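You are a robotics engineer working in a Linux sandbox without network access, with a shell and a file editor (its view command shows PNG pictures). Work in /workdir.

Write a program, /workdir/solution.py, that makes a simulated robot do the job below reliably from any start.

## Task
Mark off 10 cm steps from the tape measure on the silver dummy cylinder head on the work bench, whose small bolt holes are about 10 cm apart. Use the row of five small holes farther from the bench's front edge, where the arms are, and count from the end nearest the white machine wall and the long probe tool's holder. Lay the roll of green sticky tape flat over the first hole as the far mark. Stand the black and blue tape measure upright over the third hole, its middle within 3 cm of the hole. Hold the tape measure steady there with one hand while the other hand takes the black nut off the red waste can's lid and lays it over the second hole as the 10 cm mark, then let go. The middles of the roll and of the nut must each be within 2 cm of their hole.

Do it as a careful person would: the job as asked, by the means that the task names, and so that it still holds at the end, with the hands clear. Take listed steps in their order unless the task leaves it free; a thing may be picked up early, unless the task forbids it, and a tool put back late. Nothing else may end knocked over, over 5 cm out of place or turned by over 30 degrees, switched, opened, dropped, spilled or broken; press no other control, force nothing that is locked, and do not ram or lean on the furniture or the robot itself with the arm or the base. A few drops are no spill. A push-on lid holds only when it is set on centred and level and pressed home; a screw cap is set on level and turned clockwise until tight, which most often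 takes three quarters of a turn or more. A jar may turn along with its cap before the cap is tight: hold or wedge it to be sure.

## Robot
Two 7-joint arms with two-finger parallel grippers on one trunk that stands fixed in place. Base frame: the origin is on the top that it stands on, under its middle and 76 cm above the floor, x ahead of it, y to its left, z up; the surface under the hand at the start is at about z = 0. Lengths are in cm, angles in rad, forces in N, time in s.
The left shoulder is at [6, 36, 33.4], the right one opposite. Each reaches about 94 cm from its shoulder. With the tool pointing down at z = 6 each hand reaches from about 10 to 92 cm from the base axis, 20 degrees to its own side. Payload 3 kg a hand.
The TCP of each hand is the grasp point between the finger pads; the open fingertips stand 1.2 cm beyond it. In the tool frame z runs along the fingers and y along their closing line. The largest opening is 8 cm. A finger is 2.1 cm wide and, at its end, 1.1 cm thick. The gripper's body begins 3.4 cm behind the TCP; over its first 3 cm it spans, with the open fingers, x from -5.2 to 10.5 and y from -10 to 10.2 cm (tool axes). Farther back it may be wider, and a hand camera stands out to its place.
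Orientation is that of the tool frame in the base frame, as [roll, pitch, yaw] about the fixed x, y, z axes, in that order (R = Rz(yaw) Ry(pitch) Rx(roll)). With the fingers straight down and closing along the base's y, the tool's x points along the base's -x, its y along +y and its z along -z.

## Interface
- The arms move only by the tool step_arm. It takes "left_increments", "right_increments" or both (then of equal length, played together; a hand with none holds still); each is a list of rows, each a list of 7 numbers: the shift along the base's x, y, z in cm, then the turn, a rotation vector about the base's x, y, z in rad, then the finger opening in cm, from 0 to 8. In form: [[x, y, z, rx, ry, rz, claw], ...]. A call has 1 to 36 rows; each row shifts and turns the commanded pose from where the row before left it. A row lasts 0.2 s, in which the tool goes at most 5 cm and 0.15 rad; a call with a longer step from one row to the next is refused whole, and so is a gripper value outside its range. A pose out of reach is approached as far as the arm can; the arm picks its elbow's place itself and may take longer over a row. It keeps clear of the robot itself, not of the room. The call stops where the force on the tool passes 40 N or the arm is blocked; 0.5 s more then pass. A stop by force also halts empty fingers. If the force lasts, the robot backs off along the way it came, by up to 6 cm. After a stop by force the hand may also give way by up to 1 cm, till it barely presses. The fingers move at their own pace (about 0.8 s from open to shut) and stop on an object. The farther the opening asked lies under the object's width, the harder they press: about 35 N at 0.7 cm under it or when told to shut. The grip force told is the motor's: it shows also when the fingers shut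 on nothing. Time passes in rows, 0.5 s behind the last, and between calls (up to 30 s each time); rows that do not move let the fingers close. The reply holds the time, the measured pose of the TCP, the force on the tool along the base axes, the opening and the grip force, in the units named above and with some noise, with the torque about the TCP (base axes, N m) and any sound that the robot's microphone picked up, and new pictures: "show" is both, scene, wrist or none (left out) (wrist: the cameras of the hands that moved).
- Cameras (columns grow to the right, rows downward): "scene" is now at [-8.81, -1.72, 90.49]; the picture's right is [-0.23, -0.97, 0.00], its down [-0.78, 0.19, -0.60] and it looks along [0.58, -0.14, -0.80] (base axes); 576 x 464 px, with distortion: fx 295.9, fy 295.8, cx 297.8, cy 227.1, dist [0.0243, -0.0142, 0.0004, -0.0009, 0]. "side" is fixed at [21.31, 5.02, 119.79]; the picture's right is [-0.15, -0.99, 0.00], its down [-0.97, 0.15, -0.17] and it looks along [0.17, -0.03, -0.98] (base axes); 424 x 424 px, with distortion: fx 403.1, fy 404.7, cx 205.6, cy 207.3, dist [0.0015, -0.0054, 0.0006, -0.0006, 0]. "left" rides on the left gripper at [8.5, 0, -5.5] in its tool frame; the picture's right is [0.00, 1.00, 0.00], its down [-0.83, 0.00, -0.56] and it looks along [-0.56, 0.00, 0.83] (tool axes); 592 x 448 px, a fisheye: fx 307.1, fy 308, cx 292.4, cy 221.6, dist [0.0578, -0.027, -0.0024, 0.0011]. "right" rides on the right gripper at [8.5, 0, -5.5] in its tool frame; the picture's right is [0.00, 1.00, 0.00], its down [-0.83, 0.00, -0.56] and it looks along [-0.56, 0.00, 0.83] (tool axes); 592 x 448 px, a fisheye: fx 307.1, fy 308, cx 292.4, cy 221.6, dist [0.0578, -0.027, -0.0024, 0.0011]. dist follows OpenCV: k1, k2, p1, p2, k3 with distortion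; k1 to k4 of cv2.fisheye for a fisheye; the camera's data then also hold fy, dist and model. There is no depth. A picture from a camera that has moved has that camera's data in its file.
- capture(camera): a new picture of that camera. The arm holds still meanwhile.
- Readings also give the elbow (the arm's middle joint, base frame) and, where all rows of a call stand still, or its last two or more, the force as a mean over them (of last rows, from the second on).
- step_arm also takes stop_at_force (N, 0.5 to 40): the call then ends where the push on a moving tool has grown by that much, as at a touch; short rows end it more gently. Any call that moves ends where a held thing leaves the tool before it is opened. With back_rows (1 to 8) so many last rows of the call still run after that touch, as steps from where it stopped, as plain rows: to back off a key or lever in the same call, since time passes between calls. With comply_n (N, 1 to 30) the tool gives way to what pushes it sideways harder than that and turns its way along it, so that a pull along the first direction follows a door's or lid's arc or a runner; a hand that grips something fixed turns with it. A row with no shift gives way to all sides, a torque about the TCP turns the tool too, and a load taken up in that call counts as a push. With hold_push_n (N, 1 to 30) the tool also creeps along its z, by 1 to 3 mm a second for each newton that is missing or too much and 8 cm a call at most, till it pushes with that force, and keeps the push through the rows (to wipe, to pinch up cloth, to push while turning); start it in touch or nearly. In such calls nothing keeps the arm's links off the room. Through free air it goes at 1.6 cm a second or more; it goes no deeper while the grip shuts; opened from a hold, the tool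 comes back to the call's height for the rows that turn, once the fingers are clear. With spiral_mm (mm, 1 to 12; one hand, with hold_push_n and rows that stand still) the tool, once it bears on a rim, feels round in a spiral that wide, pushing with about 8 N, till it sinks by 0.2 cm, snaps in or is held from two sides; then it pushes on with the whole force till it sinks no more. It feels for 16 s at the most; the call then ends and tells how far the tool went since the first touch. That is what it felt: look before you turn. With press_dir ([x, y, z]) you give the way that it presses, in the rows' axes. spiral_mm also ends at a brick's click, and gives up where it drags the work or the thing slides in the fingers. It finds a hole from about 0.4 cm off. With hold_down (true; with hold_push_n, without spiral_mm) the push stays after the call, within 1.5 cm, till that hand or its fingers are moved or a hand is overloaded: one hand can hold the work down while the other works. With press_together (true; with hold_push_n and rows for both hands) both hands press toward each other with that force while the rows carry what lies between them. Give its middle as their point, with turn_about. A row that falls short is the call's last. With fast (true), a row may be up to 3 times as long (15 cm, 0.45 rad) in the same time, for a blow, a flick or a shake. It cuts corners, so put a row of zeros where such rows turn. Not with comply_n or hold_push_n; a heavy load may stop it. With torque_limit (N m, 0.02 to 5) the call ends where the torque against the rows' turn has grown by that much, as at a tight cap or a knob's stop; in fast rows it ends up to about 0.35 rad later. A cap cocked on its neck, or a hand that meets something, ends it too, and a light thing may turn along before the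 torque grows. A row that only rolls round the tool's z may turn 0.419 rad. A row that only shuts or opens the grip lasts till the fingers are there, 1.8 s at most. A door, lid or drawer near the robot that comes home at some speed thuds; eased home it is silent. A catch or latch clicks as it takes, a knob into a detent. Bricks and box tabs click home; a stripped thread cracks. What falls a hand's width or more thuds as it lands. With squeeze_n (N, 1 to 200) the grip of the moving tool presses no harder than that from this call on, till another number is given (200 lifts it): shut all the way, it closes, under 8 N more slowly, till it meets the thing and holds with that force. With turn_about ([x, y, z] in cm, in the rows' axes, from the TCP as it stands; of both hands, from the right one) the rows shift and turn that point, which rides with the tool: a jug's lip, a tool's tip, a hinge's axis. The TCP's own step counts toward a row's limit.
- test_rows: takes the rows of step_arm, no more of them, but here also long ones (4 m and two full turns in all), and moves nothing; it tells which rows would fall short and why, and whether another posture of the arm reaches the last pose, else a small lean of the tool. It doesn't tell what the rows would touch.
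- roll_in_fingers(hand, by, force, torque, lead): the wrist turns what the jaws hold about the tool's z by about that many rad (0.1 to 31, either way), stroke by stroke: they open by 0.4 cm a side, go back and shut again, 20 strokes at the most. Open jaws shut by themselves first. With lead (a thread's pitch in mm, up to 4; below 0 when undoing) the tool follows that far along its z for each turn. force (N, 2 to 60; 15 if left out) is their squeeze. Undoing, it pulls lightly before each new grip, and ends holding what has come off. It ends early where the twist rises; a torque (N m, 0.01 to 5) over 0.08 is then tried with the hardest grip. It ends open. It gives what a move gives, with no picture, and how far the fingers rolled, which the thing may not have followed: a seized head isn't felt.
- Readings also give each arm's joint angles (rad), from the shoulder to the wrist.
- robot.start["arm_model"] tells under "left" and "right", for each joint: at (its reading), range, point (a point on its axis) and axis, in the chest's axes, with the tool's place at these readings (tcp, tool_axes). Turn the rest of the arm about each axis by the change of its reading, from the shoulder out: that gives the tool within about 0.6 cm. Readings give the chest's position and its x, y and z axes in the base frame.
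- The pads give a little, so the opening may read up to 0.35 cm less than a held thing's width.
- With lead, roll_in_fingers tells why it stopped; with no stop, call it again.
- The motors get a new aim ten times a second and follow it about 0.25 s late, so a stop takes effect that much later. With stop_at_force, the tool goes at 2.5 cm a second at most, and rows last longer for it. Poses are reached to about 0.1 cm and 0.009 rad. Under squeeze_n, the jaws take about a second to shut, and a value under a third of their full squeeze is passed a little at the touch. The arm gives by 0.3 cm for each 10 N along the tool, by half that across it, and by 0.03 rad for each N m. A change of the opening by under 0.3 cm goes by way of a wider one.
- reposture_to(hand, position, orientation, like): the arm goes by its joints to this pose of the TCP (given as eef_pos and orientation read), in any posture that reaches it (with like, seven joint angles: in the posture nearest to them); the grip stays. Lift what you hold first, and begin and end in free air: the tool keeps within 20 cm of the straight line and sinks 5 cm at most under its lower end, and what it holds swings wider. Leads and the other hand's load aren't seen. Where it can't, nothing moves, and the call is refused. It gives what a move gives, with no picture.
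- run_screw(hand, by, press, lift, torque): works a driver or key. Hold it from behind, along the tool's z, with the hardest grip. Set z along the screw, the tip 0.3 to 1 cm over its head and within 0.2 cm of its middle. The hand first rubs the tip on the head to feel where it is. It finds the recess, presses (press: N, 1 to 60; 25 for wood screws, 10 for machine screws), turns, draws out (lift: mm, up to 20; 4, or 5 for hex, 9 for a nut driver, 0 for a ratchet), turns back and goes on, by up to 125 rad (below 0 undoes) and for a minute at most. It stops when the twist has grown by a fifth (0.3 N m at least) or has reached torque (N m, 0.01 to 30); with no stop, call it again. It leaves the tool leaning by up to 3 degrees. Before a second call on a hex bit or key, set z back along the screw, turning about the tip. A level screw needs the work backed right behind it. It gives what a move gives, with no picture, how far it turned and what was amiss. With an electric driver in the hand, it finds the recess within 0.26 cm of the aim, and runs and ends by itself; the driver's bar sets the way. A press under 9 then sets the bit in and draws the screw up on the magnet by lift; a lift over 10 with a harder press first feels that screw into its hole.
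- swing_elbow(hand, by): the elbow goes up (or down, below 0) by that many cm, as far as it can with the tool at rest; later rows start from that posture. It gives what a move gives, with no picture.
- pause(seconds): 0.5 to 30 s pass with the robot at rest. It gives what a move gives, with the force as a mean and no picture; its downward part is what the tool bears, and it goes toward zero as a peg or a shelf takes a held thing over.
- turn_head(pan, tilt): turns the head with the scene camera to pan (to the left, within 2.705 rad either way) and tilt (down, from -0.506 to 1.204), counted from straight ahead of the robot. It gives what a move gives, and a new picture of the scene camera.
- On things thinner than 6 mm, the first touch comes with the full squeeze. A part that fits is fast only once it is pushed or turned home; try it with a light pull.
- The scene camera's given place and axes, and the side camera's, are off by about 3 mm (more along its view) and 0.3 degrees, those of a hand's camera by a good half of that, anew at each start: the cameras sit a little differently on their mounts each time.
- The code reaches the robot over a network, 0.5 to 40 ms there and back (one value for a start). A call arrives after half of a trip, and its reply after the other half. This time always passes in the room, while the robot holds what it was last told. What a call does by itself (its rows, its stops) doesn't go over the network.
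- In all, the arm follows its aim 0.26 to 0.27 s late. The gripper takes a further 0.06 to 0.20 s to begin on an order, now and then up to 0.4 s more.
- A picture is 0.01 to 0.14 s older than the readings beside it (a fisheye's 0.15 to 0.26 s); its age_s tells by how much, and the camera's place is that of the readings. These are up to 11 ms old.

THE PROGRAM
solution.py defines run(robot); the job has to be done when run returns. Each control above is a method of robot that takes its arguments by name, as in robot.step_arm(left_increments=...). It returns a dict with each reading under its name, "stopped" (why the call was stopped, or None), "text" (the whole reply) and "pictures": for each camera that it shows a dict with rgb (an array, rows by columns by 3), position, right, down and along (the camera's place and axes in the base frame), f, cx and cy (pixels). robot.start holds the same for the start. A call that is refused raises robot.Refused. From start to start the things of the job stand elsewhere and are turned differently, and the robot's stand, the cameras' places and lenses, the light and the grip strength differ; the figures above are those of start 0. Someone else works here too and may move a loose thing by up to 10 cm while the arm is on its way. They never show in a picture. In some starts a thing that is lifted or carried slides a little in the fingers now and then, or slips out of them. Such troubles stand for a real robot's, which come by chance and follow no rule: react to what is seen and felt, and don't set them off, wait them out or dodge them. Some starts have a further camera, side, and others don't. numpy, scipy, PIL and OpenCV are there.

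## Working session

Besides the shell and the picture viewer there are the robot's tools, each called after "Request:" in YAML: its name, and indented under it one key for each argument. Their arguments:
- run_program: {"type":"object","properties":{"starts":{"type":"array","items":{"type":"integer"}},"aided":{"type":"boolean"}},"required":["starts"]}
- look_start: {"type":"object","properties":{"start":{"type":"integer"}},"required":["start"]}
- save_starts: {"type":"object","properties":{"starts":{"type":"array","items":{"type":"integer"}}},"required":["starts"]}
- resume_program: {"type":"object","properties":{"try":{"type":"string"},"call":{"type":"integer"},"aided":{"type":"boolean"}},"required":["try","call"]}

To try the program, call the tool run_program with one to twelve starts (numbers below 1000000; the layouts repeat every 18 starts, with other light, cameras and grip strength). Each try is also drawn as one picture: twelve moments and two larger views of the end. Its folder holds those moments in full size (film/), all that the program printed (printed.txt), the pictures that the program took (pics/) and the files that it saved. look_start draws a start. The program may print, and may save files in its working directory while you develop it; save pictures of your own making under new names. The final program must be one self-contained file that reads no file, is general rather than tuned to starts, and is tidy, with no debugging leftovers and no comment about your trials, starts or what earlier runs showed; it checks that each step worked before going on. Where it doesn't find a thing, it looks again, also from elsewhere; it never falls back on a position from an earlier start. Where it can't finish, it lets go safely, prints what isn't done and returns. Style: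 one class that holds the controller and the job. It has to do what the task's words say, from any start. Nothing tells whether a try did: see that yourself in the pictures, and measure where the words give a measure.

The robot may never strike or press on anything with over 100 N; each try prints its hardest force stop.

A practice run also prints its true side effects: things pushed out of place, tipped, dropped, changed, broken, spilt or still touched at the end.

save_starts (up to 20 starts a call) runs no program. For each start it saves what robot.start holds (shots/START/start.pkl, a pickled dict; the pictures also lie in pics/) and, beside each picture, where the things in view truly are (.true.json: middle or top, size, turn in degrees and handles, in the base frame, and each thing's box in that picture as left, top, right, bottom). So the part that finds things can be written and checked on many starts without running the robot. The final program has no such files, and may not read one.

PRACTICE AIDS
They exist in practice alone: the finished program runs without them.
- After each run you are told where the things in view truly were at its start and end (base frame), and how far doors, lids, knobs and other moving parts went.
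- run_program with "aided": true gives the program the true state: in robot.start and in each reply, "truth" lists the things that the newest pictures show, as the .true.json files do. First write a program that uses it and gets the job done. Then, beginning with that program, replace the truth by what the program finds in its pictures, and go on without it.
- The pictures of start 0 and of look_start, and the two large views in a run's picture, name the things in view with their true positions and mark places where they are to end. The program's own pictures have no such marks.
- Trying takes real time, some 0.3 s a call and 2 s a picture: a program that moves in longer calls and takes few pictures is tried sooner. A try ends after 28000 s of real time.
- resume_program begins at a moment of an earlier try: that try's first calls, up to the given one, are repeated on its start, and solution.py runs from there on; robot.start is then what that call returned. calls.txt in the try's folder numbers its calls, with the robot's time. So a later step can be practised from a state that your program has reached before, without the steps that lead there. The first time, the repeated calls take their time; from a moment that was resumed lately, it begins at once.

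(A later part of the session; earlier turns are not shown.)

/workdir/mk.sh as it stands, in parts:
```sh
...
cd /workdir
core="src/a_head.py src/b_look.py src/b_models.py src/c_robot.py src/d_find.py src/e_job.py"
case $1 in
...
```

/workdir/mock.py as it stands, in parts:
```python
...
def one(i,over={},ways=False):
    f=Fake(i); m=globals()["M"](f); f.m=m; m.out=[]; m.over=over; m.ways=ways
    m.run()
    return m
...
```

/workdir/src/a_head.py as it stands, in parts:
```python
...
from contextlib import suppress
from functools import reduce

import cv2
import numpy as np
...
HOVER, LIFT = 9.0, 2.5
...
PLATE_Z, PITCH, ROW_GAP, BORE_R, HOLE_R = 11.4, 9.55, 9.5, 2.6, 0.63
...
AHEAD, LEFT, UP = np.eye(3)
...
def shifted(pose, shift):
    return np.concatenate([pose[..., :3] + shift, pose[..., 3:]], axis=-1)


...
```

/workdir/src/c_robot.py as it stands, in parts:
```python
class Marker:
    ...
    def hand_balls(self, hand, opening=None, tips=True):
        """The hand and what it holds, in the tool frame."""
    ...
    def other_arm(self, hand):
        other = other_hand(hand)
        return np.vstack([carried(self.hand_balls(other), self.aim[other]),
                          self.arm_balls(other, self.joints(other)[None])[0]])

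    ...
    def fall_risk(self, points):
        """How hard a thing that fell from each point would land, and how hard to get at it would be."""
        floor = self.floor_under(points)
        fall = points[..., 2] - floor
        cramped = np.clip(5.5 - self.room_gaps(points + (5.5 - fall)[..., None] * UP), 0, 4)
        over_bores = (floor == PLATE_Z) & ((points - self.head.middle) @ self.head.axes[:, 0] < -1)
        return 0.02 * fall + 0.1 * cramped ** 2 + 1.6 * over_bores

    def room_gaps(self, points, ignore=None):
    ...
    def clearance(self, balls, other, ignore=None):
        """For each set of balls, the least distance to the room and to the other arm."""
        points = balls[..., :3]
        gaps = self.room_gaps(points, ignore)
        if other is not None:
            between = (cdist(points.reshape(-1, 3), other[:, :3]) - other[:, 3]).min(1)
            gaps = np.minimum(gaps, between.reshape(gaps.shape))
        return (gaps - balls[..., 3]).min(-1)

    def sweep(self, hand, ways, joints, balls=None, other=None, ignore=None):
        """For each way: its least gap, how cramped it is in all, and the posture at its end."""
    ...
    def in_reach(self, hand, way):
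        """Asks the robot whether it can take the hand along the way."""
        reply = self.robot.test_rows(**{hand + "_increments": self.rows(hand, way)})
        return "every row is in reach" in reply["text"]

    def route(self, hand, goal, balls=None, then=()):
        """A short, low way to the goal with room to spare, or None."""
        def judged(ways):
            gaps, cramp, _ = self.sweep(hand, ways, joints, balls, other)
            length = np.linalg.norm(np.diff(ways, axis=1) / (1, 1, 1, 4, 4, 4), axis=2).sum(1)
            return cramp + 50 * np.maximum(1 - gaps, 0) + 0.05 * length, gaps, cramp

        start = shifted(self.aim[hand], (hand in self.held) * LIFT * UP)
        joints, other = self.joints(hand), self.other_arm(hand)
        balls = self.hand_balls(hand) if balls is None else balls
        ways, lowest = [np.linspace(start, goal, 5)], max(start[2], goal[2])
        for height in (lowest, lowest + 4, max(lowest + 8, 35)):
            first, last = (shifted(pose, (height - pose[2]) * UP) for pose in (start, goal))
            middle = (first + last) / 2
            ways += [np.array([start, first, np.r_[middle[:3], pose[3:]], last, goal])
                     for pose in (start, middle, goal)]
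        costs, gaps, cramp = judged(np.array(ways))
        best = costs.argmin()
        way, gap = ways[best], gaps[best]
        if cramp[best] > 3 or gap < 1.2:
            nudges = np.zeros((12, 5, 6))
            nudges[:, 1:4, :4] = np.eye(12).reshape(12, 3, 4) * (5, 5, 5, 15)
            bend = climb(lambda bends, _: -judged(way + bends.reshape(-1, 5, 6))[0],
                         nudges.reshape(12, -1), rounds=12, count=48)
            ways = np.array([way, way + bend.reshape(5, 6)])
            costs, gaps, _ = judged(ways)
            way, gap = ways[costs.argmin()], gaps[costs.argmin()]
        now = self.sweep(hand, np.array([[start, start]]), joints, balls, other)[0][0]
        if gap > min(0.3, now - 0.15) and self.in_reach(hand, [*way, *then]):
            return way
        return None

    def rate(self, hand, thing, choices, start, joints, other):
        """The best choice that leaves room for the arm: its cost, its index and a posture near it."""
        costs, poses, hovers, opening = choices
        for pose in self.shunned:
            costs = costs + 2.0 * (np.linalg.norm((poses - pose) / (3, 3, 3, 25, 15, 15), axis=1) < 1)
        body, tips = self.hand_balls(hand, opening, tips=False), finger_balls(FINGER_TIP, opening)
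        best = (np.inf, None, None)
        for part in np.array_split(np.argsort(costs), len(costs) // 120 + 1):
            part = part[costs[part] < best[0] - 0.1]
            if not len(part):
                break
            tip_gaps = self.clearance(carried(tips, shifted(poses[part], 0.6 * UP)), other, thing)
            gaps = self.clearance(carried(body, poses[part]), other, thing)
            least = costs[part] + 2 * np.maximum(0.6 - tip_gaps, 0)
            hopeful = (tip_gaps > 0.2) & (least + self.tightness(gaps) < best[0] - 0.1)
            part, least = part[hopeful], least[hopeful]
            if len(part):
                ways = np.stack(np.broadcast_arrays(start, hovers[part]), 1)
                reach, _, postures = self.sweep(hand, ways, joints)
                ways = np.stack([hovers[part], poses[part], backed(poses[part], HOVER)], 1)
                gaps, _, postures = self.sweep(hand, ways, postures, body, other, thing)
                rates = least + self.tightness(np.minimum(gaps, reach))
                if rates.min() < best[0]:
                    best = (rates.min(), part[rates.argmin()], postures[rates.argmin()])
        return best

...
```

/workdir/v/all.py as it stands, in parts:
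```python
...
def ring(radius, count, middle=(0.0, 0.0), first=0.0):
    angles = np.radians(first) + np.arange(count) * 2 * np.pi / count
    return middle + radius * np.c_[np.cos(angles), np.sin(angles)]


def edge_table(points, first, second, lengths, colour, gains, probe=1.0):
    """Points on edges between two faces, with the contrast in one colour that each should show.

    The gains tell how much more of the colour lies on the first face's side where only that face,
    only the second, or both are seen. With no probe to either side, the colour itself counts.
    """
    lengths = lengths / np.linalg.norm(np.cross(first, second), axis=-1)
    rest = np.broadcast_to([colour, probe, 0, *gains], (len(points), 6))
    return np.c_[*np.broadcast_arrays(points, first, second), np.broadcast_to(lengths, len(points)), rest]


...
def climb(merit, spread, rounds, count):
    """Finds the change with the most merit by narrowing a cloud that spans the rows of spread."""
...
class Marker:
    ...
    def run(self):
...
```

```bash
cd /workdir && ls runs/010_start19 | head -30; cat runs/010_start19/printed.txt; tail -75 runs/010_start19/log.txt | cut -c1-230
```

```text
calls.txt
film
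film.png
log.txt
pics
printed.txt
snap001.pkl
snap002.pkl
snap003.pkl
snap004.pkl
snap005.pkl
snap006.pkl
snap007.pkl
snap008.pkl
snap009.pkl
snap010.pkl
snap011.pkl
snap012.pkl
snap013.pkl
snap014.pkl
snap015.pkl
snap016.pkl
snap017.pkl
snap018.pkl
snap019.pkl
snap020.pkl
snap021.pkl
snap022.pkl
solution.py
Trying again: the fingers missed the roll.
NIR left
Trying again: the roll slipped out of the left hand.
Trying again: the nut slipped out of the left hand.
Done: the roll, the nut and the tape measure mark the first three holes.
END t 475.3 cpu 195 hole1 [37.6, -11.4, 11.4]
  t288.1 right [37.55, -30.5, 16.14, -89.99, 0.23, 0.03] w6.17 F[-0.4, 0.5, -0.1] q [0.5, -0.4, -0.4, 3.0, -0.3, 0.6, 2.0]  
  t291.2 right [37.58, -30.45, 25.13, -89.99, 0.23, 0.09] w6.17 F[0.9, -0.4, -0.9] q [0.5, -0.6, -0.3, 2.9, -0.3, 0.9, 1.9]  
 find#13 tape measure 0.95/0.38 [37.64, -30.4, 14.77] yaw 90 tilt 0 | err [0.04, 0.1, 0.07] yaw 90.0 tilt 1
STEP t 291.2 missing ['nut'] steady False cpu 143
  t302.4 right [40.94, -34.05, 41.9, 0.03, -10.2, -0.02] w6.17 F[-0.2, 0.0, -0.5] q [0.9, -0.7, -0.6, 2.3, -0.3, 1.6, 0.4]  
  t303.7 right [40.99, -34.07, 41.9, 0.03, -10.2, -0.02] w7.97 F[0.3, -0.1, 0.6] q [0.9, -0.7, -0.6, 2.3, -0.3, 1.6, 0.4]  
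 choose right tape measure [37.64, -31.2, 16.27, 89.85, 18.0, 0.0] [[41.0, -34.0, 42.0, 0.0], [40.0, -34.0, 38.0, 23.0], [39.0, -34.0, 33.0, 45.0], [38.0, -34.0, 29.0, 67.0], [38.0, -34.0, 25.0, 90.0]]
  t306.9 right [41.03, -34.08, 41.87, 0.1, -10.31, -0.02] w6.0 F[-0.6, -0.2, -0.1] q [0.4, -0.6, -0.3, 2.3, -0.1, 1.5, 0.2]  
  t313.5 right [37.56, -34.15, 24.81, 89.92, 17.99, -0.2] w6.0 F[-0.4, -0.1, 0.2] q [0.7, -0.9, -0.9, 2.9, -0.4, 0.9, -1.3]  
  t314.4 right [37.56, -34.15, 24.81, 89.92, 17.99, -0.2] w6.0 F[-0.2, 0.6, 0.7] q [0.7, -0.9, -0.9, 2.9, -0.4, 0.9, -1.3]  
 find#14 tape measure 0.83/0.19 [37.56, -30.44, 14.77] yaw 91 tilt 0 | err [-0.04, 0.06, 0.07] yaw 90.0 tilt 1
  t320.6 right [37.45, -32.58, 19.77, 89.92, 17.99, -0.2] w6.0 F[-0.1, 0.7, -1.4] q [0.8, -0.8, -1.0, 2.9, -0.5, 0.7, -1.3]  
 find#15 tape measure 0.89/0.26 [37.64, -30.26, 14.77] yaw 89 tilt 0 | err [0.04, 0.24, 0.07] yaw 90.0 tilt 1
  t326.0 right [37.57, -32.32, 19.77, 89.81, 17.99, -0.2] w6.0 F[-0.7, 0.0, -0.2] q [0.8, -0.7, -1.0, 2.9, -0.5, 0.7, -1.3]  
  t329.7 right [37.58, -31.21, 16.36, 89.85, 17.99, -0.09] w6.0 F[-0.7, -1.2, -0.7] q [0.9, -0.6, -1.1, 3.0, -0.5, 0.6, -1.3]  
  t331.2 right [37.57, -31.21, 16.36, 89.88, 17.99, 0.02] w3.17 F[0.9, -0.6, -0.4] q [0.9, -0.6, -1.1, 3.0, -0.5, 0.6, -1.3]  
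STEP t 331.2 missing ['nut'] steady True cpu 152
  t337.0 left [41.0, 16.02, 43.13, -0.07, -10.31, -0.09] w7.93 F[-0.8, 0.4, 0.9] q [0.2, -0.4, 0.3, 2.2, 0.2, 1.5, 0.4]  
 choose left nut [48.02, 28.59, 27.57, -70.57, 4.0, 0.0] [[41.0, 16.0, 43.0, -0.0], [43.0, 19.0, 41.0, -18.0], [44.0, 23.0, 40.0, -35.0], [46.0, 26.0, 38.0, -53.0], [48.0, 29.0, 37.0, -71.0]]
  t341.0 left [40.97, 16.01, 43.14, -0.22, -10.2, 0.09] w2.95 F[-0.1, 0.1, 0.2] q [-0.5, -0.6, 0.7, 2.2, 0.4, 1.6, 0.1]  
  t346.8 left [47.84, 29.18, 36.57, -70.4, 4.07, -0.09] w2.95 F[0.4, -0.4, -0.3] q [-0.3, -0.5, 0.4, 2.4, 0.2, 1.1, -1.3]  
  t347.7 left [47.83, 29.18, 36.57, -70.4, 4.07, -0.09] w2.95 F[0.0, -0.6, 0.0] q [-0.3, -0.5, 0.4, 2.4, 0.2, 1.1, -1.3]  
 find#16 nut 0.89/0.31 [48.12, 28.25, 26.38] yaw 53 tilt 0 | err [0.02, -0.25, -0.02] yaw -65.0 tilt 0
  t351.9 left [47.92, 28.73, 29.94, -70.4, 4.07, -0.09] w2.95 F[0.8, -0.1, 0.2] q [-0.3, -0.4, 0.4, 2.5, 0.3, 0.9, -1.3]  
 find#17 nut 0.99/0.36 [48.13, 28.3, 26.38] yaw 55 tilt 0 | err [0.03, -0.2, -0.02] yaw -65.0 tilt 0
  t354.6 left [47.95, 28.82, 29.96, -70.4, 4.07, -0.09] w2.95 F[-1.0, -0.4, 0.1] q [-0.3, -0.4, 0.4, 2.5, 0.3, 0.9, -1.3]  
  t356.5 left [48.1, 28.67, 28.57, -70.4, 4.07, -0.09] w2.95 F[-1.2, -0.5, 0.4] q [-0.3, -0.4, 0.4, 2.5, 0.3, 0.9, -1.3]  
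  t359.3 left [48.09, 28.68, 27.89, -70.4, 4.07, -0.09] w2.95 F[-1.4, -1.2, -0.1] q [-0.3, -0.3, 0.4, 2.6, 0.3, 0.9, -1.3] stopped in row 12 (left hand): the force on the tool changed by as much as was asked; the commanded pose no
  t360.7 left [48.09, 28.68, 27.89, -70.4, 4.07, -0.09] w2.06 F[0.4, 0.0, 0.1] q [-0.3, -0.3, 0.4, 2.6, 0.3, 0.9, -1.3]  
  t362.9 left [48.13, 28.67, 27.69, -70.39, 4.07, 0.03] w2.06 F[-1.5, -0.1, 1.1] q [-0.3, -0.3, 0.4, 2.6, 0.3, 0.9, -1.3] stopped in row 9 (left hand): the force on the tool changed by as much as was asked; the commanded pose now 
  t364.2 left [48.12, 28.67, 27.7, -70.39, 4.07, 0.03] w2.07 F[-0.8, 0.5, 0.1] q [-0.3, -0.3, 0.4, 2.6, 0.3, 0.9, -1.3]  
  t365.8 left [48.13, 28.67, 27.73, -70.39, 4.07, 0.03] w1.55 F[-0.6, 0.7, 0.8] q [-0.3, -0.3, 0.4, 2.6, 0.3, 0.9, -1.3]  
 choose left nut [37.63, -20.61, 13.13, -90.09, 4.07, -0.0] [[48.0, 29.0, 30.0, -70.0], [49.0, 26.0, 34.0, -78.0], [48.0, 0.0, 36.0, -72.0], [38.0, -17.0, 29.0, -94.0], [38.0, -21.0, 16.0, -90.0]]
  t386.2 left [37.74, -18.55, 24.0, -92.59, 3.61, -0.32] w0.01 F[0.6, 0.3, -1.7] q [0.3, 0.5, 0.8, 1.9, -0.4, 0.9, -0.3] stopped in row 8 (left hand): the held thing left the tool; the commanded pose is now the measured one ['hear
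TROUBLE the nut slipped out of the left hand
STEP t 386.2 missing ['nut'] steady True cpu 169
 choose left nut [37.95, -17.35, 23.42, -100.0, 6.0, 0.0] [[38.0, -19.0, 24.0, -93.0], [38.0, -18.0, 24.0, -94.0], [38.0, -18.0, 24.0, -96.0], [38.0, -18.0, 24.0, -98.0], [38.0, -17.0, 23.0, -100.0]]
  t389.4 left [37.96, -17.39, 23.51, -99.9, 6.07, -0.02] w0.01 F[-0.9, 0.1, 0.0] q [0.2, 0.4, 0.9, 2.0, -0.3, 0.8, -0.5]  
  t391.3 left [37.96, -17.39, 23.5, -99.9, 6.07, -0.02] w8.0 F[0.0, 0.6, -0.6] q [0.2, 0.4, 0.9, 2.0, -0.3, 0.8, -0.5]  
 find#18 nut 0.78/0.44 [34.45, -18.9, 11.78] yaw -1 tilt 0 | err [-0.05, -0.1, -0.02] yaw -62.0 tilt 180
STEP t 391.3 missing ['nut'] steady True cpu 171
 choose left nut [34.47, -18.87, 12.65, -121.05, 4.0, 0.0] [[38.0, -17.0, 23.0, -100.0], [37.0, -18.0, 23.0, -105.0], [36.0, -18.0, 23.0, -111.0], [36.0, -18.0, 22.0, -116.0], [35.0, -18.0, 22.0, -121.0]]
  t396.4 left [37.96, -17.39, 23.5, -99.9, 6.07, -0.02] w3.01 F[0.0, 0.9, -0.2] q [0.2, 0.4, 0.9, 2.0, -0.3, 0.8, -0.5]  
  t399.7 left [34.86, -18.29, 21.67, -120.94, 4.41, -0.09] w3.01 F[-0.1, 0.6, 0.6] q [0.2, 0.5, 0.9, 2.0, -0.4, 0.9, -0.8]  
  t400.6 left [34.86, -18.3, 21.67, -120.94, 4.41, -0.09] w3.01 F[0.6, -0.5, -0.1] q [0.2, 0.5, 0.9, 2.0, -0.4, 0.9, -0.8]  
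 find#19 nut 0.79/0.42 [34.38, -18.87, 11.78] yaw -2 tilt 0 | err [-0.12, -0.07, -0.02] yaw -62.0 tilt 180
  t405.1 left [34.48, -18.74, 15.23, -120.94, 4.41, -0.09] w3.01 F[0.4, 0.7, -0.3] q [0.3, 0.6, 0.8, 2.0, -0.5, 0.8, -0.7]  
 find#20 nut 0.87/0.36 [34.4, -18.86, 11.78] yaw -1 tilt 0 | err [-0.1, -0.06, -0.02] yaw -62.0 tilt 180
  t407.9 left [34.52, -18.66, 15.22, -120.94, 4.41, -0.09] w3.01 F[-0.2, 0.7, 0.2] q [0.3, 0.6, 0.8, 2.0, -0.5, 0.8, -0.7]  
  t409.9 left [34.51, -18.8, 13.71, -120.82, 4.35, -0.09] w3.01 F[0.1, -0.4, 0.3] q [0.3, 0.6, 0.8, 2.0, -0.6, 0.7, -0.7]  
  t413.7 left [34.48, -18.85, 12.69, -120.88, 4.41, -0.09] w3.01 F[-0.1, -0.7, 1.1] q [0.3, 0.6, 0.8, 2.0, -0.6, 0.7, -0.7] stopped in row 17 (left hand): the force on the tool changed by as much as was asked; the commanded pose n
  t415.0 left [34.48, -18.85, 12.69, -120.88, 4.41, -0.09] w2.08 F[-0.2, -0.5, 0.2] q [0.3, 0.6, 0.8, 2.0, -0.6, 0.7, -0.7]  
  t416.1 left [34.49, -18.85, 12.69, -120.88, 4.41, -0.09] w2.08 F[-0.6, -0.2, 0.0] q [0.3, 0.6, 0.8, 2.0, -0.6, 0.7, -0.7] stopped in row 3 (left hand): the force on the tool changed by as much as was asked; the commanded pose no
  t417.4 left [34.48, -18.86, 12.8, -120.88, 4.41, -0.09] w2.08 F[0.0, -0.6, -0.7] q [0.3, 0.6, 0.8, 2.0, -0.6, 0.7, -0.7]  
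  t418.9 left [34.48, -18.86, 12.79, -120.88, 4.41, -0.09] w1.57 F[0.9, 0.3, -0.1] q [0.3, 0.6, 0.8, 2.0, -0.6, 0.7, -0.7]  
 choose left nut [37.63, -20.91, 12.79, -90.09, 4.41, -0.0] [[34.0, -19.0, 15.0, -121.0], [38.0, -20.0, 18.0, -122.0], [38.0, -19.0, 19.0, -99.0], [37.0, -19.0, 18.0, -92.0], [38.0, -21.0, 15.0, -90.0]]
  t432.3 left [37.58, -20.85, 15.3, -90.25, 4.13, 0.32] w1.57 F[-1.1, 0.8, -0.1] q [0.4, 0.6, 0.7, 1.9, -0.5, 0.8, -0.2]  
  t434.2 left [37.65, -20.92, 13.84, -90.25, 4.13, 0.32] w1.57 F[-0.6, -0.5, -0.3] q [0.5, 0.6, 0.6, 1.9, -0.5, 0.7, -0.2]  
  t437.4 left [37.6, -20.93, 12.75, -90.25, 4.13, 0.32] w1.57 F[-0.2, 0.5, 1.4] q [0.5, 0.7, 0.6, 1.9, -0.5, 0.7, -0.2] stopped in row 13 (left hand): the force on the tool changed by as much as was asked; the commanded pose now l
  t438.6 left [37.63, -20.89, 12.75, -90.25, 4.13, 0.32] w1.57 F[0.3, 0.8, 1.1] q [0.5, 0.7, 0.6, 1.9, -0.5, 0.7, -0.2] stopped in row 4 (left hand): the force on the tool changed by as much as was asked; the commanded pose now li
  t440.0 left [37.62, -20.89, 12.75, -90.25, 4.13, 0.32] w3.05 F[0.1, -0.3, 0.7] q [0.5, 0.7, 0.6, 1.9, -0.5, 0.7, -0.2]  
  t443.1 left [37.6, -20.19, 21.74, -90.25, 4.13, 0.32] w3.05 F[0.2, -0.6, -1.2] q [0.4, 0.5, 0.7, 1.9, -0.4, 0.9, -0.3]  
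 find#21 nut 0.94/0.50 [37.61, -20.95, 11.78] yaw 28 tilt 0 | err [-0.09, -0.15, -0.02] yaw -31.0 tilt 180
STEP t 443.1 missing [] steady True cpu 187
  t451.8 left [41.06, 15.97, 43.01, 0.26, -10.08, -0.32] w3.05 F[0.0, 0.5, 0.1] q [-0.0, -0.4, 0.4, 2.2, 0.2, 1.5, 0.3]  
  t453.3 right [37.58, -31.21, 16.37, 89.85, 17.99, -0.09] w6.0 F[-0.1, 0.0, 0.0] q [0.9, -0.6, -1.1, 3.0, -0.5, 0.6, -1.3]  
  t456.2 right [37.66, -33.95, 24.91, 89.85, 17.99, -0.09] w6.0 F[0.8, 0.4, 0.1] q [0.7, -0.9, -0.9, 2.9, -0.4, 0.9, -1.3]  
STEP t 456.2 missing [] steady False cpu 187
 choose right nut [37.34, -22.6, 27.31, 80.0, 6.0, 0.0] [[38.0, -34.0, 25.0, 90.0], [38.0, -31.0, 25.0, 87.0], [37.0, -28.0, 26.0, 85.0], [37.0, -25.0, 27.0, 82.0], [37.0, -23.0, 27.0, 80.0]]
  t460.1 right [37.21, -22.65, 27.42, 80.03, 5.79, 0.09] w6.0 F[0.2, 0.2, -0.3] q [0.9, -0.7, -0.5, 2.8, -0.3, 0.9, -0.8]  
  t461.4 right [37.21, -22.65, 27.41, 80.15, 5.79, 0.2] w7.99 F[0.7, 0.6, -1.2] q [0.9, -0.7, -0.5, 2.8, -0.3, 0.9, -0.8]  
 find#22 roll 1.02/0.40 [37.82, -11.48, 12.3] yaw -7 tilt 0 | err [0.12, -0.18, -0.1] yaw 165.0 tilt 0
 find#22 tape measure 0.67/0.43 [37.63, -30.73, 14.77] yaw 89 tilt 0 | err [0.03, -0.23, 0.07] yaw 90.0 tilt 1
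 find#22 nut 0.79/0.35 [37.7, -21.0, 11.78] yaw 27 tilt 0 | err [0.0, -0.2, -0.02] yaw -31.0 tilt 180
  t475.3 right [40.96, -34.28, 42.03, 0.02, -10.08, 0.03] w7.99 F[-0.4, -0.1, -0.6] q [0.5, -0.6, -0.4, 2.3, -0.2, 1.5, 0.2]  
```

```bash
cd /workdir && cat runs/010_start18/printed.txt; tail -75 runs/010_start18/log.txt | cut -c1-200; cat src/z_drop.py
```

```text
Trying again: the roll slipped out of the right hand.
Trying again: the roll slipped out of the right hand.
Trying again: the roll slipped out of the right hand.
Trying again: the roll slipped out of the right hand.
Trying again: the nut slipped out of the left hand.
Done: the roll, the nut and the tape measure mark the first three holes.
END t 616.4 cpu 273 hole1 [37.5, -11.2, 11.4]
  t354.9 right [37.35, -33.91, 24.95, 90.0, 17.88, -0.14] w5.99 F[-0.4, 0.5, 0.1] q [0.7, -0.9, -0.9, 2.9, -0.4, 0.9, -1.3]  
 find#21 tape measure 0.89/0.26 [37.3, -30.4, 14.77] yaw -90 tilt 0 | err [-0.2, 0.0, 0.07] yaw -90.0 tilt 1
  t360.9 right [37.34, -32.47, 20.27, 90.0, 17.88, -0.14] w5.99 F[0.1, 0.4, 0.1] q [0.8, -0.8, -1.0, 2.9, -0.5, 0.8, -1.3]  
 find#22 tape measure 0.90/0.32 [37.29, -30.31, 14.77] yaw -90 tilt 0 | err [-0.21, 0.09, 0.07] yaw -90.0 tilt 1
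  t366.0 right [37.34, -32.4, 20.27, 90.0, 17.88, -0.14] w5.99 F[0.3, 0.6, 1.0] q [0.8, -0.8, -1.0, 2.9, -0.5, 0.7, -1.3]  
  t369.9 right [37.36, -31.04, 16.16, 90.0, 17.88, -0.14] w5.99 F[0.0, -0.5, -0.3] q [0.9, -0.6, -1.1, 3.0, -0.5, 0.5, -1.3]  
  t371.5 right [37.36, -31.05, 16.17, 90.0, 17.88, -0.14] w3.2 F[0.3, 0.1, 0.4] q [0.9, -0.6, -1.1, 3.0, -0.5, 0.5, -1.3]  
STEP t 371.5 missing ['nut'] steady True cpu 172
 choose left nut [45.79, 31.77, 27.48, -52.52, 4.0, 0.0] [[42.0, 27.0, 55.0, 0.0], [43.0, 28.0, 50.0, -13.0], [44.0, 30.0, 46.0, -26.0], [45.0, 31.0, 41.0, -39.0], [45.0, 32.0, 36.0, -53.0]]
  t375.5 left [42.04, 26.84, 54.79, -0.13, -9.91, 0.2] w2.99 F[-0.9, 0.1, 1.2] q [-0.5, -0.5, 0.5, 1.9, 0.2, 1.9, -0.0]  
  t380.5 left [45.46, 32.06, 36.22, -52.78, 4.01, 0.32] w2.99 F[-0.4, -0.7, 0.0] q [-0.3, -0.5, 0.3, 2.5, 0.2, 1.1, -1.0]  
  t381.4 left [45.46, 32.06, 36.23, -52.78, 4.01, 0.32] w2.99 F[-0.6, 0.1, -0.3] q [-0.3, -0.5, 0.3, 2.5, 0.2, 1.1, -1.0]  
 find#23 nut 0.81/0.15 [46.13, 31.53, 26.38] yaw -2 tilt 0 | err [0.03, 0.13, -0.02] yaw -65.0 tilt 0
  t385.4 left [45.72, 31.89, 29.81, -52.78, 3.9, 0.32] w2.99 F[0.0, 0.4, 1.7] q [-0.3, -0.5, 0.3, 2.6, 0.3, 0.9, -1.0]  
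 find#24 nut 0.93/0.17 [46.12, 31.5, 26.38] yaw -6 tilt 0 | err [0.02, 0.1, -0.02] yaw -65.0 tilt 0
  t388.0 left [45.73, 31.89, 29.82, -52.78, 4.01, 0.32] w2.99 F[-0.6, -0.2, 0.1] q [-0.3, -0.5, 0.3, 2.6, 0.3, 0.9, -1.0]  
  t389.9 left [45.97, 31.7, 28.33, -52.78, 4.01, 0.32] w2.99 F[-0.1, 0.5, 0.6] q [-0.3, -0.4, 0.4, 2.6, 0.3, 0.9, -1.0]  
  t393.0 left [45.91, 31.74, 27.6, -52.78, 4.01, 0.32] w2.98 F[-1.8, -0.8, 1.3] q [-0.3, -0.4, 0.4, 2.6, 0.3, 0.9, -1.0] stopped in row 13 (left hand): the force on the tool changed by as much as was 
  t394.5 left [45.92, 31.74, 27.59, -52.78, 4.01, 0.32] w2.05 F[0.4, 0.0, -0.2] q [-0.3, -0.4, 0.4, 2.6, 0.3, 0.9, -1.0]  
  t396.3 left [45.9, 31.7, 27.42, -52.78, 4.01, 0.38] w2.05 F[-0.7, 1.0, 0.4] q [-0.3, -0.4, 0.4, 2.6, 0.3, 0.9, -1.0] stopped in row 6 (left hand): the force on the tool changed by as much as was ask
  t397.7 left [45.91, 31.71, 27.51, -52.78, 4.01, 0.32] w2.05 F[-0.3, 0.2, 0.7] q [-0.3, -0.4, 0.4, 2.6, 0.3, 0.9, -1.0]  
  t399.2 left [45.91, 31.71, 27.5, -52.78, 4.01, 0.32] w1.57 F[0.1, -0.5, -0.5] q [-0.3, -0.4, 0.4, 2.6, 0.3, 0.9, -1.0]  
 choose left nut [37.5, -20.45, 12.9, -89.96, 3.97, -0.0] [[46.0, 32.0, 30.0, -53.0], [43.0, 31.0, 35.0, -91.0], [47.0, 8.0, 30.0, -82.0], [40.0, -17.0, 26.0, -88.0], [37.0, -20.0, 15.0, -90.0]]
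  t417.0 left [46.47, 6.59, 29.44, -82.19, 4.01, 0.03] w0.0 F[-0.7, -1.0, 1.2] q [-0.0, -0.1, 0.6, 2.3, 0.2, 0.9, -0.9] stopped in row 34 (left hand): the held thing left the tool; the commanded pose 
TROUBLE the nut slipped out of the left hand
STEP t 417.0 missing ['nut'] steady True cpu 188
 choose left nut [46.68, 5.39, 12.02, -80.0, -6.0, 0.0] [[46.0, 7.0, 29.0, -82.0], [44.0, 5.0, 30.0, -97.0], [44.0, 4.0, 30.0, -89.0], [43.0, 1.0, 18.0, -105.0], [47.0, 5.0, 12.0, -80.0]]
  t431.4 left [46.67, 5.35, 12.0, -80.15, -5.9, 0.2] w0.0 F[0.1, 0.0, -0.1] q [0.1, 0.3, 0.5, 2.3, -0.4, 0.7, -0.5]  
  t433.2 left [46.67, 5.35, 12.0, -80.15, -5.9, 0.2] w7.97 F[-0.3, -0.1, 0.3] q [0.1, 0.3, 0.5, 2.3, -0.4, 0.7, -0.5]  
 find#25 nut 0.63/0.25 [47.05, 8.28, 1.41] yaw 28 tilt 0 | err [0.05, 0.38, 1.01] yaw -82.0 tilt 0
STEP t 433.2 missing ['nut'] steady True cpu 198
  t456.0 left [41.12, 15.96, 43.07, 0.09, -10.03, 0.03] w7.97 F[-0.1, -0.2, 0.0] q [-0.1, -0.5, 0.5, 2.2, 0.3, 1.5, 0.3]  
 choose left nut [47.11, 8.31, 2.33, -151.62, 8.0, 0.0] [[41.0, 16.0, 43.0, 0.0], [35.0, 3.0, 45.0, -68.0], [34.0, -5.0, 38.0, -40.0], [41.0, 1.0, 15.0, -118.0], [48.0, 9.0, 11.0, -152.0]]
  t470.6 left [41.13, 15.97, 43.08, 0.2, -10.03, 0.03] w3.0 F[0.5, 0.4, -0.7] q [0.3, -0.4, 0.2, 2.2, 0.1, 1.5, 0.4]  
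  t483.5 left [48.26, 8.95, 11.23, -151.59, 7.91, -0.03] w3.0 F[0.2, 0.0, -0.5] q [0.3, 0.3, 0.3, 2.3, 0.1, 0.6, -2.2]  
  t484.4 left [48.26, 8.95, 11.24, -151.59, 7.91, -0.03] w3.0 F[-0.2, 0.6, 0.5] q [0.3, 0.3, 0.3, 2.3, 0.1, 0.6, -2.2]  
 find#26 nut 0.86/0.20 [47.21, 7.82, 0.38] yaw 37 tilt 0 | err [0.21, -0.08, -0.02] yaw -82.0 tilt 0
  t486.9 left [48.26, 8.95, 11.23, -151.59, 7.91, -0.03] w3.0 F[0.0, -0.3, -0.2] q [0.3, 0.3, 0.3, 2.3, 0.1, 0.6, -2.2]  
 choose left nut [47.03, 7.9, 1.38, -23.31, -16.0, 0.0] [[48.0, 9.0, 11.0, -152.0], [48.0, 9.0, 11.0, -152.0], [49.0, 8.0, 11.0, -152.0], [49.0, 7.0, 11.0, -23.0], [49.0, 7.0, 10.0, -23.0]]
  t496.8 left [49.38, 6.88, 10.1, -23.38, -15.87, -0.31] w3.0 F[0.2, 0.8, -0.7] q [0.7, 0.4, -0.1, 2.1, 0.1, 0.9, 0.1]  
  t497.8 left [49.38, 6.88, 10.11, -23.38, -15.87, -0.31] w3.0 F[-0.2, -0.9, -0.4] q [0.7, 0.4, -0.1, 2.1, 0.1, 0.9, 0.1]  
 find#27 nut 0.61/0.21 [46.97, 7.99, 0.38] yaw 38 tilt 0 | err [-0.03, 0.09, -0.02] yaw -82.0 tilt 0
  t502.6 left [47.32, 7.87, 3.79, -23.38, -15.87, -0.31] w3.0 F[0.4, 0.5, 0.1] q [0.7, 0.5, -0.1, 2.2, 0.2, 0.7, 0.0]  
 find#28 nut 0.77/0.21 [46.98, 7.97, 0.38] yaw -21 tilt 0 | err [-0.02, 0.07, -0.02] yaw -82.0 tilt 0
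  t506.0 left [47.42, 7.84, 3.77, -23.38, -15.87, -0.31] w3.0 F[0.4, 0.3, -0.4] q [0.7, 0.5, -0.1, 2.2, 0.2, 0.7, 0.0]  
  t507.9 left [46.82, 8.05, 2.36, -23.38, -15.99, -0.31] w3.0 F[-1.8, -0.1, 0.7] q [0.7, 0.5, -0.1, 2.2, 0.2, 0.7, 0.0]  
  t511.1 left [46.76, 8.03, 1.46, -23.41, -15.87, -0.2] w3.0 F[-0.7, 0.2, 1.3] q [0.7, 0.6, -0.1, 2.2, 0.2, 0.7, 0.0] stopped in row 14 (left hand): the force on the tool changed by as much as was ask
  t512.5 left [46.76, 8.03, 1.46, -23.41, -15.87, -0.2] w2.07 F[0.1, 1.1, 0.7] q [0.7, 0.6, -0.1, 2.2, 0.2, 0.7, 0.0]  
  t513.7 left [46.76, 8.03, 1.46, -23.41, -15.87, -0.2] w2.07 F[-0.5, 0.8, 1.0] q [0.7, 0.6, -0.1, 2.2, 0.2, 0.7, 0.0] stopped in row 3 (left hand): the force on the tool changed by as much as was ask
  t515.0 left [46.76, 8.02, 1.46, -23.41, -15.87, -0.2] w2.07 F[0.1, -0.5, 1.1] q [0.7, 0.6, -0.1, 2.2, 0.2, 0.7, 0.0]  
  t516.4 left [46.84, 8.04, 1.48, -23.41, -15.87, -0.2] w1.56 F[0.3, 0.2, -0.9] q [0.7, 0.6, -0.1, 2.2, 0.2, 0.7, 0.0]  
 choose left nut [37.38, -20.85, 12.88, 40.04, -15.88, 0.0] [[47.0, 8.0, 4.0, -23.0], [49.0, 7.0, 12.0, -31.0], [42.0, -10.0, 18.0, 9.0], [41.0, -16.0, 18.0, 33.0], [37.0, -21.0, 15.0, 40.0]]
  t533.8 left [37.71, -20.69, 15.39, 41.18, -16.9, -0.96] w1.56 F[2.0, 6.5, 2.3] q [1.1, 0.5, -0.1, 1.9, 0.5, 0.8, 1.4]  
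  t534.9 left [37.62, -20.69, 15.23, 41.18, -16.9, -0.96] w1.56 F[-0.6, 0.3, -0.3] q [1.1, 0.5, -0.1, 1.9, 0.5, 0.8, 1.4] stopped in row 3 (left hand): the force on the tool changed by as much as was 
  t540.4 left [37.43, -20.68, 13.05, 40.67, -16.39, -0.64] w1.56 F[-1.3, 1.4, 0.0] q [1.1, 0.5, -0.0, 1.9, 0.5, 0.7, 1.4] stopped in row 25 (left hand): the force on the tool changed by as much as was
  t541.5 left [37.46, -20.72, 13.05, 40.67, -16.39, -0.64] w1.56 F[0.5, -0.3, 0.8] q [1.1, 0.5, -0.0, 1.9, 0.5, 0.7, 1.4] stopped in row 3 (left hand): the force on the tool changed by as much as was 
  t543.0 left [37.46, -20.72, 13.05, 40.67, -16.39, -0.64] w3.06 F[0.0, -0.4, -0.2] q [1.1, 0.5, -0.0, 1.9, 0.5, 0.7, 1.4]  
  t545.9 left [39.28, -18.94, 21.7, 40.67, -16.39, -0.64] w3.06 F[0.2, -0.5, -0.5] q [1.0, 0.4, -0.1, 1.9, 0.4, 0.9, 1.4]  
 find#29 nut 0.61/0.42 [37.54, -20.58, 11.95] yaw 40 tilt 1 | err [-0.16, -0.08, 0.15] yaw -19.0 tilt 0
STEP t 545.9 missing [] steady True cpu 241
  t579.4 left [40.93, 16.1, 42.97, -0.37, -9.91, 0.26] w3.06 F[0.6, -0.2, -0.8] q [0.6, -0.4, -0.1, 2.2, 0.0, 1.5, 0.5]  
  t581.0 right [37.36, -31.2, 16.2, 89.35, 18.33, -0.2] w5.99 F[-0.5, -0.3, -0.5] q [0.9, -0.6, -1.1, 3.0, -0.5, 0.5, -1.3]  
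  t583.9 right [37.41, -34.01, 24.67, 89.35, 18.33, -0.2] w5.99 F[0.6, -0.4, -0.3] q [0.7, -0.9, -0.9, 2.9, -0.4, 0.9, -1.3]  
STEP t 583.9 missing [] steady False cpu 255
 choose right nut [37.21, -22.39, 27.31, 80.0, 6.0, 0.0] [[37.0, -34.0, 25.0, 90.0], [37.0, -31.0, 25.0, 87.0], [37.0, -28.0, 26.0, 85.0], [37.0, -25.0, 27.0, 82.0], [37.0, -22.0, 27.0, 80.0]]
  t587.9 right [37.21, -22.48, 27.18, 79.48, 6.13, -0.2] w5.99 F[0.4, 0.5, 0.0] q [0.9, -0.7, -0.5, 2.8, -0.3, 0.9, -0.8]  
  t589.2 right [37.22, -22.49, 27.18, 79.48, 6.13, -0.2] w8.0 F[-0.1, 0.6, -0.7] q [0.9, -0.7, -0.5, 2.8, -0.3, 0.9, -0.8]  
 find#30 roll 1.02/0.26 [37.22, -11.13, 12.3] yaw -5 tilt 0 | err [-0.18, 0.07, -0.1] yaw -35.0 tilt 0
 find#30 tape measure NOT 0.43/0.25 [37.17, -30.66, 14.77] yaw 89 tilt 0 | err [-0.23, -0.06, 0.07] yaw -91.0 tilt 1
 find#30 nut 0.87/0.34 [37.49, -20.54, 11.78] yaw -14 tilt 0 | err [-0.21, -0.04, -0.02] yaw -19.0 tilt 0
STEP t 589.2 missing ['tape measure'] steady False cpu 265
 choose right tape measure [36.89, -32.59, 36.78, 80.0, 6.0, 0.0] [[37.0, -22.0, 27.0, 80.0], [37.0, -25.0, 30.0, 80.0], [37.0, -27.0, 32.0, 80.0], [37.0, -30.0, 34.0, 80.0], [37.0, -33.0, 37.0, 80.0]
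  t603.0 right [36.96, -32.67, 36.72, 79.48, 6.13, -0.2] w8.0 F[-0.1, -0.2, 0.2] q [0.7, -1.0, -0.5, 2.7, -0.4, 1.3, -0.9]  
 find#31 tape measure 0.89/0.34 [37.16, -30.55, 14.77] yaw -90 tilt 0 | err [-0.24, 0.05, 0.07] yaw -91.0 tilt 1
  t616.4 right [41.07, -34.02, 41.92, -0.3, -9.63, -0.49] w8.0 F[-0.1, -0.2, 0.5] q [0.4, -0.6, -0.3, 2.3, -0.1, 1.5, 0.2]  


class Exp(Aided):
    def take(s,T,things):
        for n,t in T.items():
            if NAMES.get(n) in things: s.seen[NAMES[n]]=Place(np.array(t['centre']),turned(t['yaw']))
    def put(s,hand,spot,yaws,costs):
        thing,(middle,axes),width=s.held[hand]
        poses=np.array([np.r_[spot+HALF[thing][2]*UP,yaw,pose_of(spot,axes.T)[4:]] for yaw in yaws])
        poses=shifted(poses,-tool_axes(poses)@middle)
        pose,way=s.choose(hand,thing,Choices(costs,poses,shifted(poses,2.5*UP),s.parting(thing,width)))
        poses,start=[],s.aim[hand]
        for goal in way:
            span=max(np.linalg.norm(goal[:3]-start[:3])/3,np.linalg.norm(goal[3:]-start[3:])/6)
            if span>1e-3: poses+=[start+(goal-start)*u*u*(3-2*u) for u in np.linspace(0,1,int(1.5*span)+3)[1:]]
            start=goal
        d=np.cumsum(np.linalg.norm(np.diff(np.array([s.aim[hand],*poses])[:,:3],axis=0),axis=1))
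        k=int(np.searchsorted(d,d[-1]*s.rng.uniform(0.1,0.85)))
        first=max(0,k-25)
        if first: s.play(hand,poses[:first])
        part=poses[first:k+4]; rows=s.rows(hand,part)
        for r in rows[k-first:]: r[6]=s.parting(thing,width)
        s.held.pop(hand); s.claw[hand]=rows[-1][6]
        s.state.update(s.robot.step_arm(**{hand+'_increments':rows})); s.aim[hand]=s.measured(hand)
        print('release',thing,np.round(poses[k][:4]).tolist())
    def sight2(s,thing,hand):
        s.set_claw(hand,8); s.travel(hand,REST[hand]); s.take(s.snap(hand),[thing])
        if thing not in s.seen: s.take(s.snap('scene'),[thing])
        if thing not in s.seen: print('lost'); return
        p=s.seen[thing].middle
        for k in range(3):
            yaw,lean,dist=s.options(hand,np.arange(0,360,30),(-20,0,15),(8,12,17))
            poses=s.poses_at(p,yaw,lean,0*yaw); poses=shifted(poses,-dist[:,None]*tool_axes(poses)[...,2])
            costs=s.rng.uniform(0,2,len(yaw))+0.1*dist+0.006*abs(yaw)
            pose,way=s.choose(hand,thing,Choices(costs,poses,poses,8.0)); s.move(hand,*way); T=s.snap(hand)
        print('  lies',[(t['centre'],t['yaw'],t['tilt']) for n,t in T.items() if NAMES.get(n)==thing],'hole1',s.head.middle[1].round(1))
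    def run(s):
        s.rng=np.random.default_rng(int(abs(s.state['left_eef_pos'][0])*1000))
        s.survey()
        for thing,hand in((ROLL,'right'),(TAPE,'right'),(NUT,'left')):
            try:
                try: s.bring(thing,(hand,))
                except Trouble as e: print('trouble',e)
                s.seen.pop(thing,None); s.sight2(thing,hand)
            except Trouble as e: print('trouble',e)
def run(robot):
    m=Exp(robot)
    try: m.run()
    except (GiveUp,Trouble) as e: print('GIVEUP',e)
```

```bash
cd /workdir && cp -r src src_v4 && export OMP_NUM_THREADS=1 && cat > prof.py <<'E'
import cProfile,pstats,sys
from mock import *
cProfile.run('m=one(int(sys.argv[1]))','v/prof')
pstats.Stats('v/prof').sort_stats('tottime').print_stats(14)
E
python3 prof.py 5 | tail -24 | cut -c1-150; grep -h "lies" runs/00[89]*/printed.txt | head -60
```

```text
Mon Dec 21 11:08:31 2026    v/prof

         7614007 function calls (7613987 primitive calls) in 60.358 seconds

   Ordered by: internal time
   List reduced from 385 to 14 due to restriction <14>

   ncalls  tottime  percall  cumtime  percall filename:lineno(function)
     3009    8.217    0.003    8.217    0.003 {built-in method scipy.spatial._distance_pybind.cdist_euclidean}
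     5202    7.889    0.002   18.557    0.004 all:642(room_gaps)
    16708    5.100    0.000   11.345    0.001 all:559(chain)
     3397    5.025    0.001   32.076    0.009 all:664(clearance)
   146634    4.437    0.000    5.881    0.000 all:102(spin)
   430607    3.805    0.000    3.805    0.000 all:168(<genexpr>)
    50453    3.304    0.000    3.304    0.000 {method 'reduce' of 'numpy.ufunc' objects}
   110835    2.088    0.000    7.890    0.000 all:165(outside)
     4437    2.008    0.000   18.425    0.004 all:570(follow)
   110835    1.316    0.000    5.121    0.000 {built-in method builtins.sum}
   116037    1.164    0.000    1.164    0.000 {built-in method _functools.reduce}


  lies [([45.9, 2.9, 3.1], 103.0, 90)] hole1 -1.4
  lies [([57.3, -16.5, 3.3], -90.0, 1)] hole1 -1.4
  lies [([38.8, -8.2, 11.8], -90.0, 0)] hole1 -1.4
  lies [([51.7, -4.4, 2.0], 100.0, 158)] hole1 -6.4
  lies [([48.4, 19.6, 0.4], -69.0, 0)] hole1 -6.4
  lies [([50.5, 12.5, 1.0], 168.0, 0)] hole1 -1.4
  lies [([53.6, -23.7, 2.7], -94.0, 112)] hole1 -1.4
  lies [([39.7, -6.0, 11.8], -88.0, 0)] hole1 -1.4
  lies [([50.6, 6.3, 1.0], -21.0, 0)] hole1 -6.4
  lies [([50.0, -20.1, 4.9], -90.0, 1)] hole1 -6.4
  lies [([48.7, 12.8, 0.4], -76.0, 0)] hole1 -6.4
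  lies [([54.4, 14.3, 1.0], -48.0, 0)] hole1 -6.4
  lies [([55.0, -32.8, 3.3], -90.0, 1)] hole1 -6.4
  lies [([47.0, 31.6, 26.4], -78.0, 0)] hole1 -6.4
  lies [([49.2, 0.3, 1.0], 82.0, 0)] hole1 -11.4
  lies [([54.7, -29.9, 3.3], -90.0, 1)] hole1 -11.4
  lies [([45.1, -2.6, 0.4], 92.0, 0)] hole1 -11.4
  lies [([58.3, 12.2, 1.0], 116.0, 0)] hole1 -6.4
  lies [([45.8, -23.5, 4.2], -87.0, 29)] hole1 -6.4
  lies [([48.8, 17.7, 0.4], -72.0, 0)] hole1 -6.4
  lies [([49.3, 13.6, 1.0], 169.0, 0)] hole1 -11.4
  lies [([50.2, -35.3, 4.9], -91.0, 1)] hole1 -11.4
  lies [([48.7, 11.7, 2.3], -75.0, 0)] hole1 -11.4
```

```bash
cd /workdir && python3 - <<'E'
import re
p='src/c_robot.py'; s=open(p).read()
old=s[s.index("    def route(self"):s.index("    def rate(self")]
new='''    def route(self, hand, goal, balls=None, then=()):
        """A short, low way to the goal with room to spare, or None."""
        def judged(ways):
            gaps, cramp, _ = self.sweep(hand, ways, joints, balls, other)
            length = np.linalg.norm(np.diff(ways, axis=1) / (1, 1, 1, 4, 4, 4), axis=2).sum(1)
            return cramp + 50 * np.maximum(1 - gaps, 0) + 0.05 * length, gaps, cramp

        start = shifted(self.aim[hand], (hand in self.held) * LIFT * UP)
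        joints, other = self.joints(hand), self.other_arm(hand)
        balls = self.hand_balls(hand) if balls is None else balls
        ways = np.array(list(plain_ways(start, goal, sideways=hand in self.held)))
        costs, gaps, cramp = judged(ways)
        best = costs.argmin()
        way, gap = ways[best], gaps[best]
        if cramp[best] > 3 or gap < 1.2:
            nudges = np.zeros((16, 6, 6))
            nudges[:, 1:5, :4] = np.eye(16).reshape(16, 4, 4) * (4, 4, 3, 12)
            bend = climb(lambda bends, _: -judged(way + bends.reshape(-1, 6, 6))[0],
                         nudges.reshape(16, -1), rounds=12, count=72)
            ways = np.array([way, way + bend.reshape(6, 6)])
            costs, gaps, _ = judged(ways)
            way, gap = ways[costs.argmin()], gaps[costs.argmin()]
        now = self.sweep(hand, np.array([[start, start]]), joints, balls, other)[0][0]
        if gap > min(0.3, now - 0.15) and self.in_reach(hand, [*way, *then]):
            return way
        return None

'''
s=s.replace(old,new)
s=s.replace('''        over_bores = (floor == PLATE_Z) & ((points - self.head.middle) @ self.head.axes[:, 0] < -1)
        return 0.02 * fall + 0.1 * cramped ** 2 + 1.6 * over_bores
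''','''        over_bores = (points - self.head.middle) @ self.head.axes[:, 0] < -1
        return 0.03 * fall + 0.1 * cramped ** 2 + (floor == PLATE_Z) * (0.15 * fall + 1.6 * over_bores)
''')
s=s.replace('''        if other is not None:
            between = (cdist(points.reshape(-1, 3), other[:, :3]) - other[:, 3]).min(1)
            gaps = np.minimum(gaps, between.reshape(gaps.shape))
        return''','''        if other is not None:
            near = np.linalg.norm(points.mean(0)[:, None] - other[:, :3], axis=-1) - other[:, 3]
        return''') if 0 else s
open(p,'w').write(s)
p='src/a_head.py'; s=open(p).read()
s=s.replace('''def edge_table(''','''def plain_ways(start, goal, sideways):
    """Ways of six poses: the straight one, and those that rise, cross and come down or in from a side."""
    yield np.linspace(start, goal, 6)
    lowest = max(start[2], goal[2])
    for height in (lowest, lowest + 4, max(lowest + 8, 35)):
        first = shifted(start, (height - start[2]) * UP)
        gates = [(height - goal[2]) * UP, *(np.c_[ring(12.0, 8), np.ones(8)] if sideways else ())]
        for gate, turned_by in product(gates, ((0, 0), (0.33, 0.67), (1, 1))):
            way = np.array([start, *np.linspace(first, shifted(goal, gate), 4), goal])
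            way[2:4, 2] = way[[1, 4], 2]
            way[2:4, 3:] = start[3:] + np.outer(turned_by, goal[3:] - start[3:])
            yield way


def edge_table(''')
s=s.replace("from functools import reduce\n","from functools import reduce\nfrom itertools import product\n")
open(p,'w').write(s)
E
export OMP_NUM_THREADS=1; (python3 mock.py 0 1 2 > m1.txt 2>&1 & python3 mock.py 3 7 11 > m2.txt 2>&1; wait); cat m1.txt m2.txt | grep -v ^Done
```

```text
Traceback (most recent call last):
  File "/workdir/mock.py", line 72, in <module>
    t0=time.time(); m=one(i,ways=True); print(i,*m.out,'T%.0f'%(time.time()-t0),'least %.1f'%min(m.robot.least),flush=True)
                      ~~~^^^^^^^^^^^^^
  File "/workdir/mock.py", line 68, in one
    m.run()
    ~~~~~^^
  File "all", line 1164, in run
  File "all", line 1137, in work
  File "/workdir/mock.py", line 32, in survey
    for h in HANDS: s.rest(h,ELBOW_IN[h])
                    ~~~~~~^^^^^^^^^^^^^^^
  File "all", line 537, in rest
  File "all", line 530, in travel
  File "all", line 710, in route
NameError: name 'plain_ways' is not defined
Traceback (most recent call last):
  File "/workdir/mock.py", line 72, in <module>
    t0=time.time(); m=one(i,ways=True); print(i,*m.out,'T%.0f'%(time.time()-t0),'least %.1f'%min(m.robot.least),flush=True)
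                      ~~~^^^^^^^^^^^^^
  File "/workdir/mock.py", line 68, in one
    m.run()
    ~~~~~^^
  File "all", line 1164, in run
  File "all", line 1137, in work
  File "/workdir/mock.py", line 32, in survey
    for h in HANDS: s.rest(h,ELBOW_IN[h])
                    ~~~~~~^^^^^^^^^^^^^^^
  File "all", line 537, in rest
  File "all", line 530, in travel
  File "all", line 710, in route
NameError: name 'plain_ways' is not defined
```

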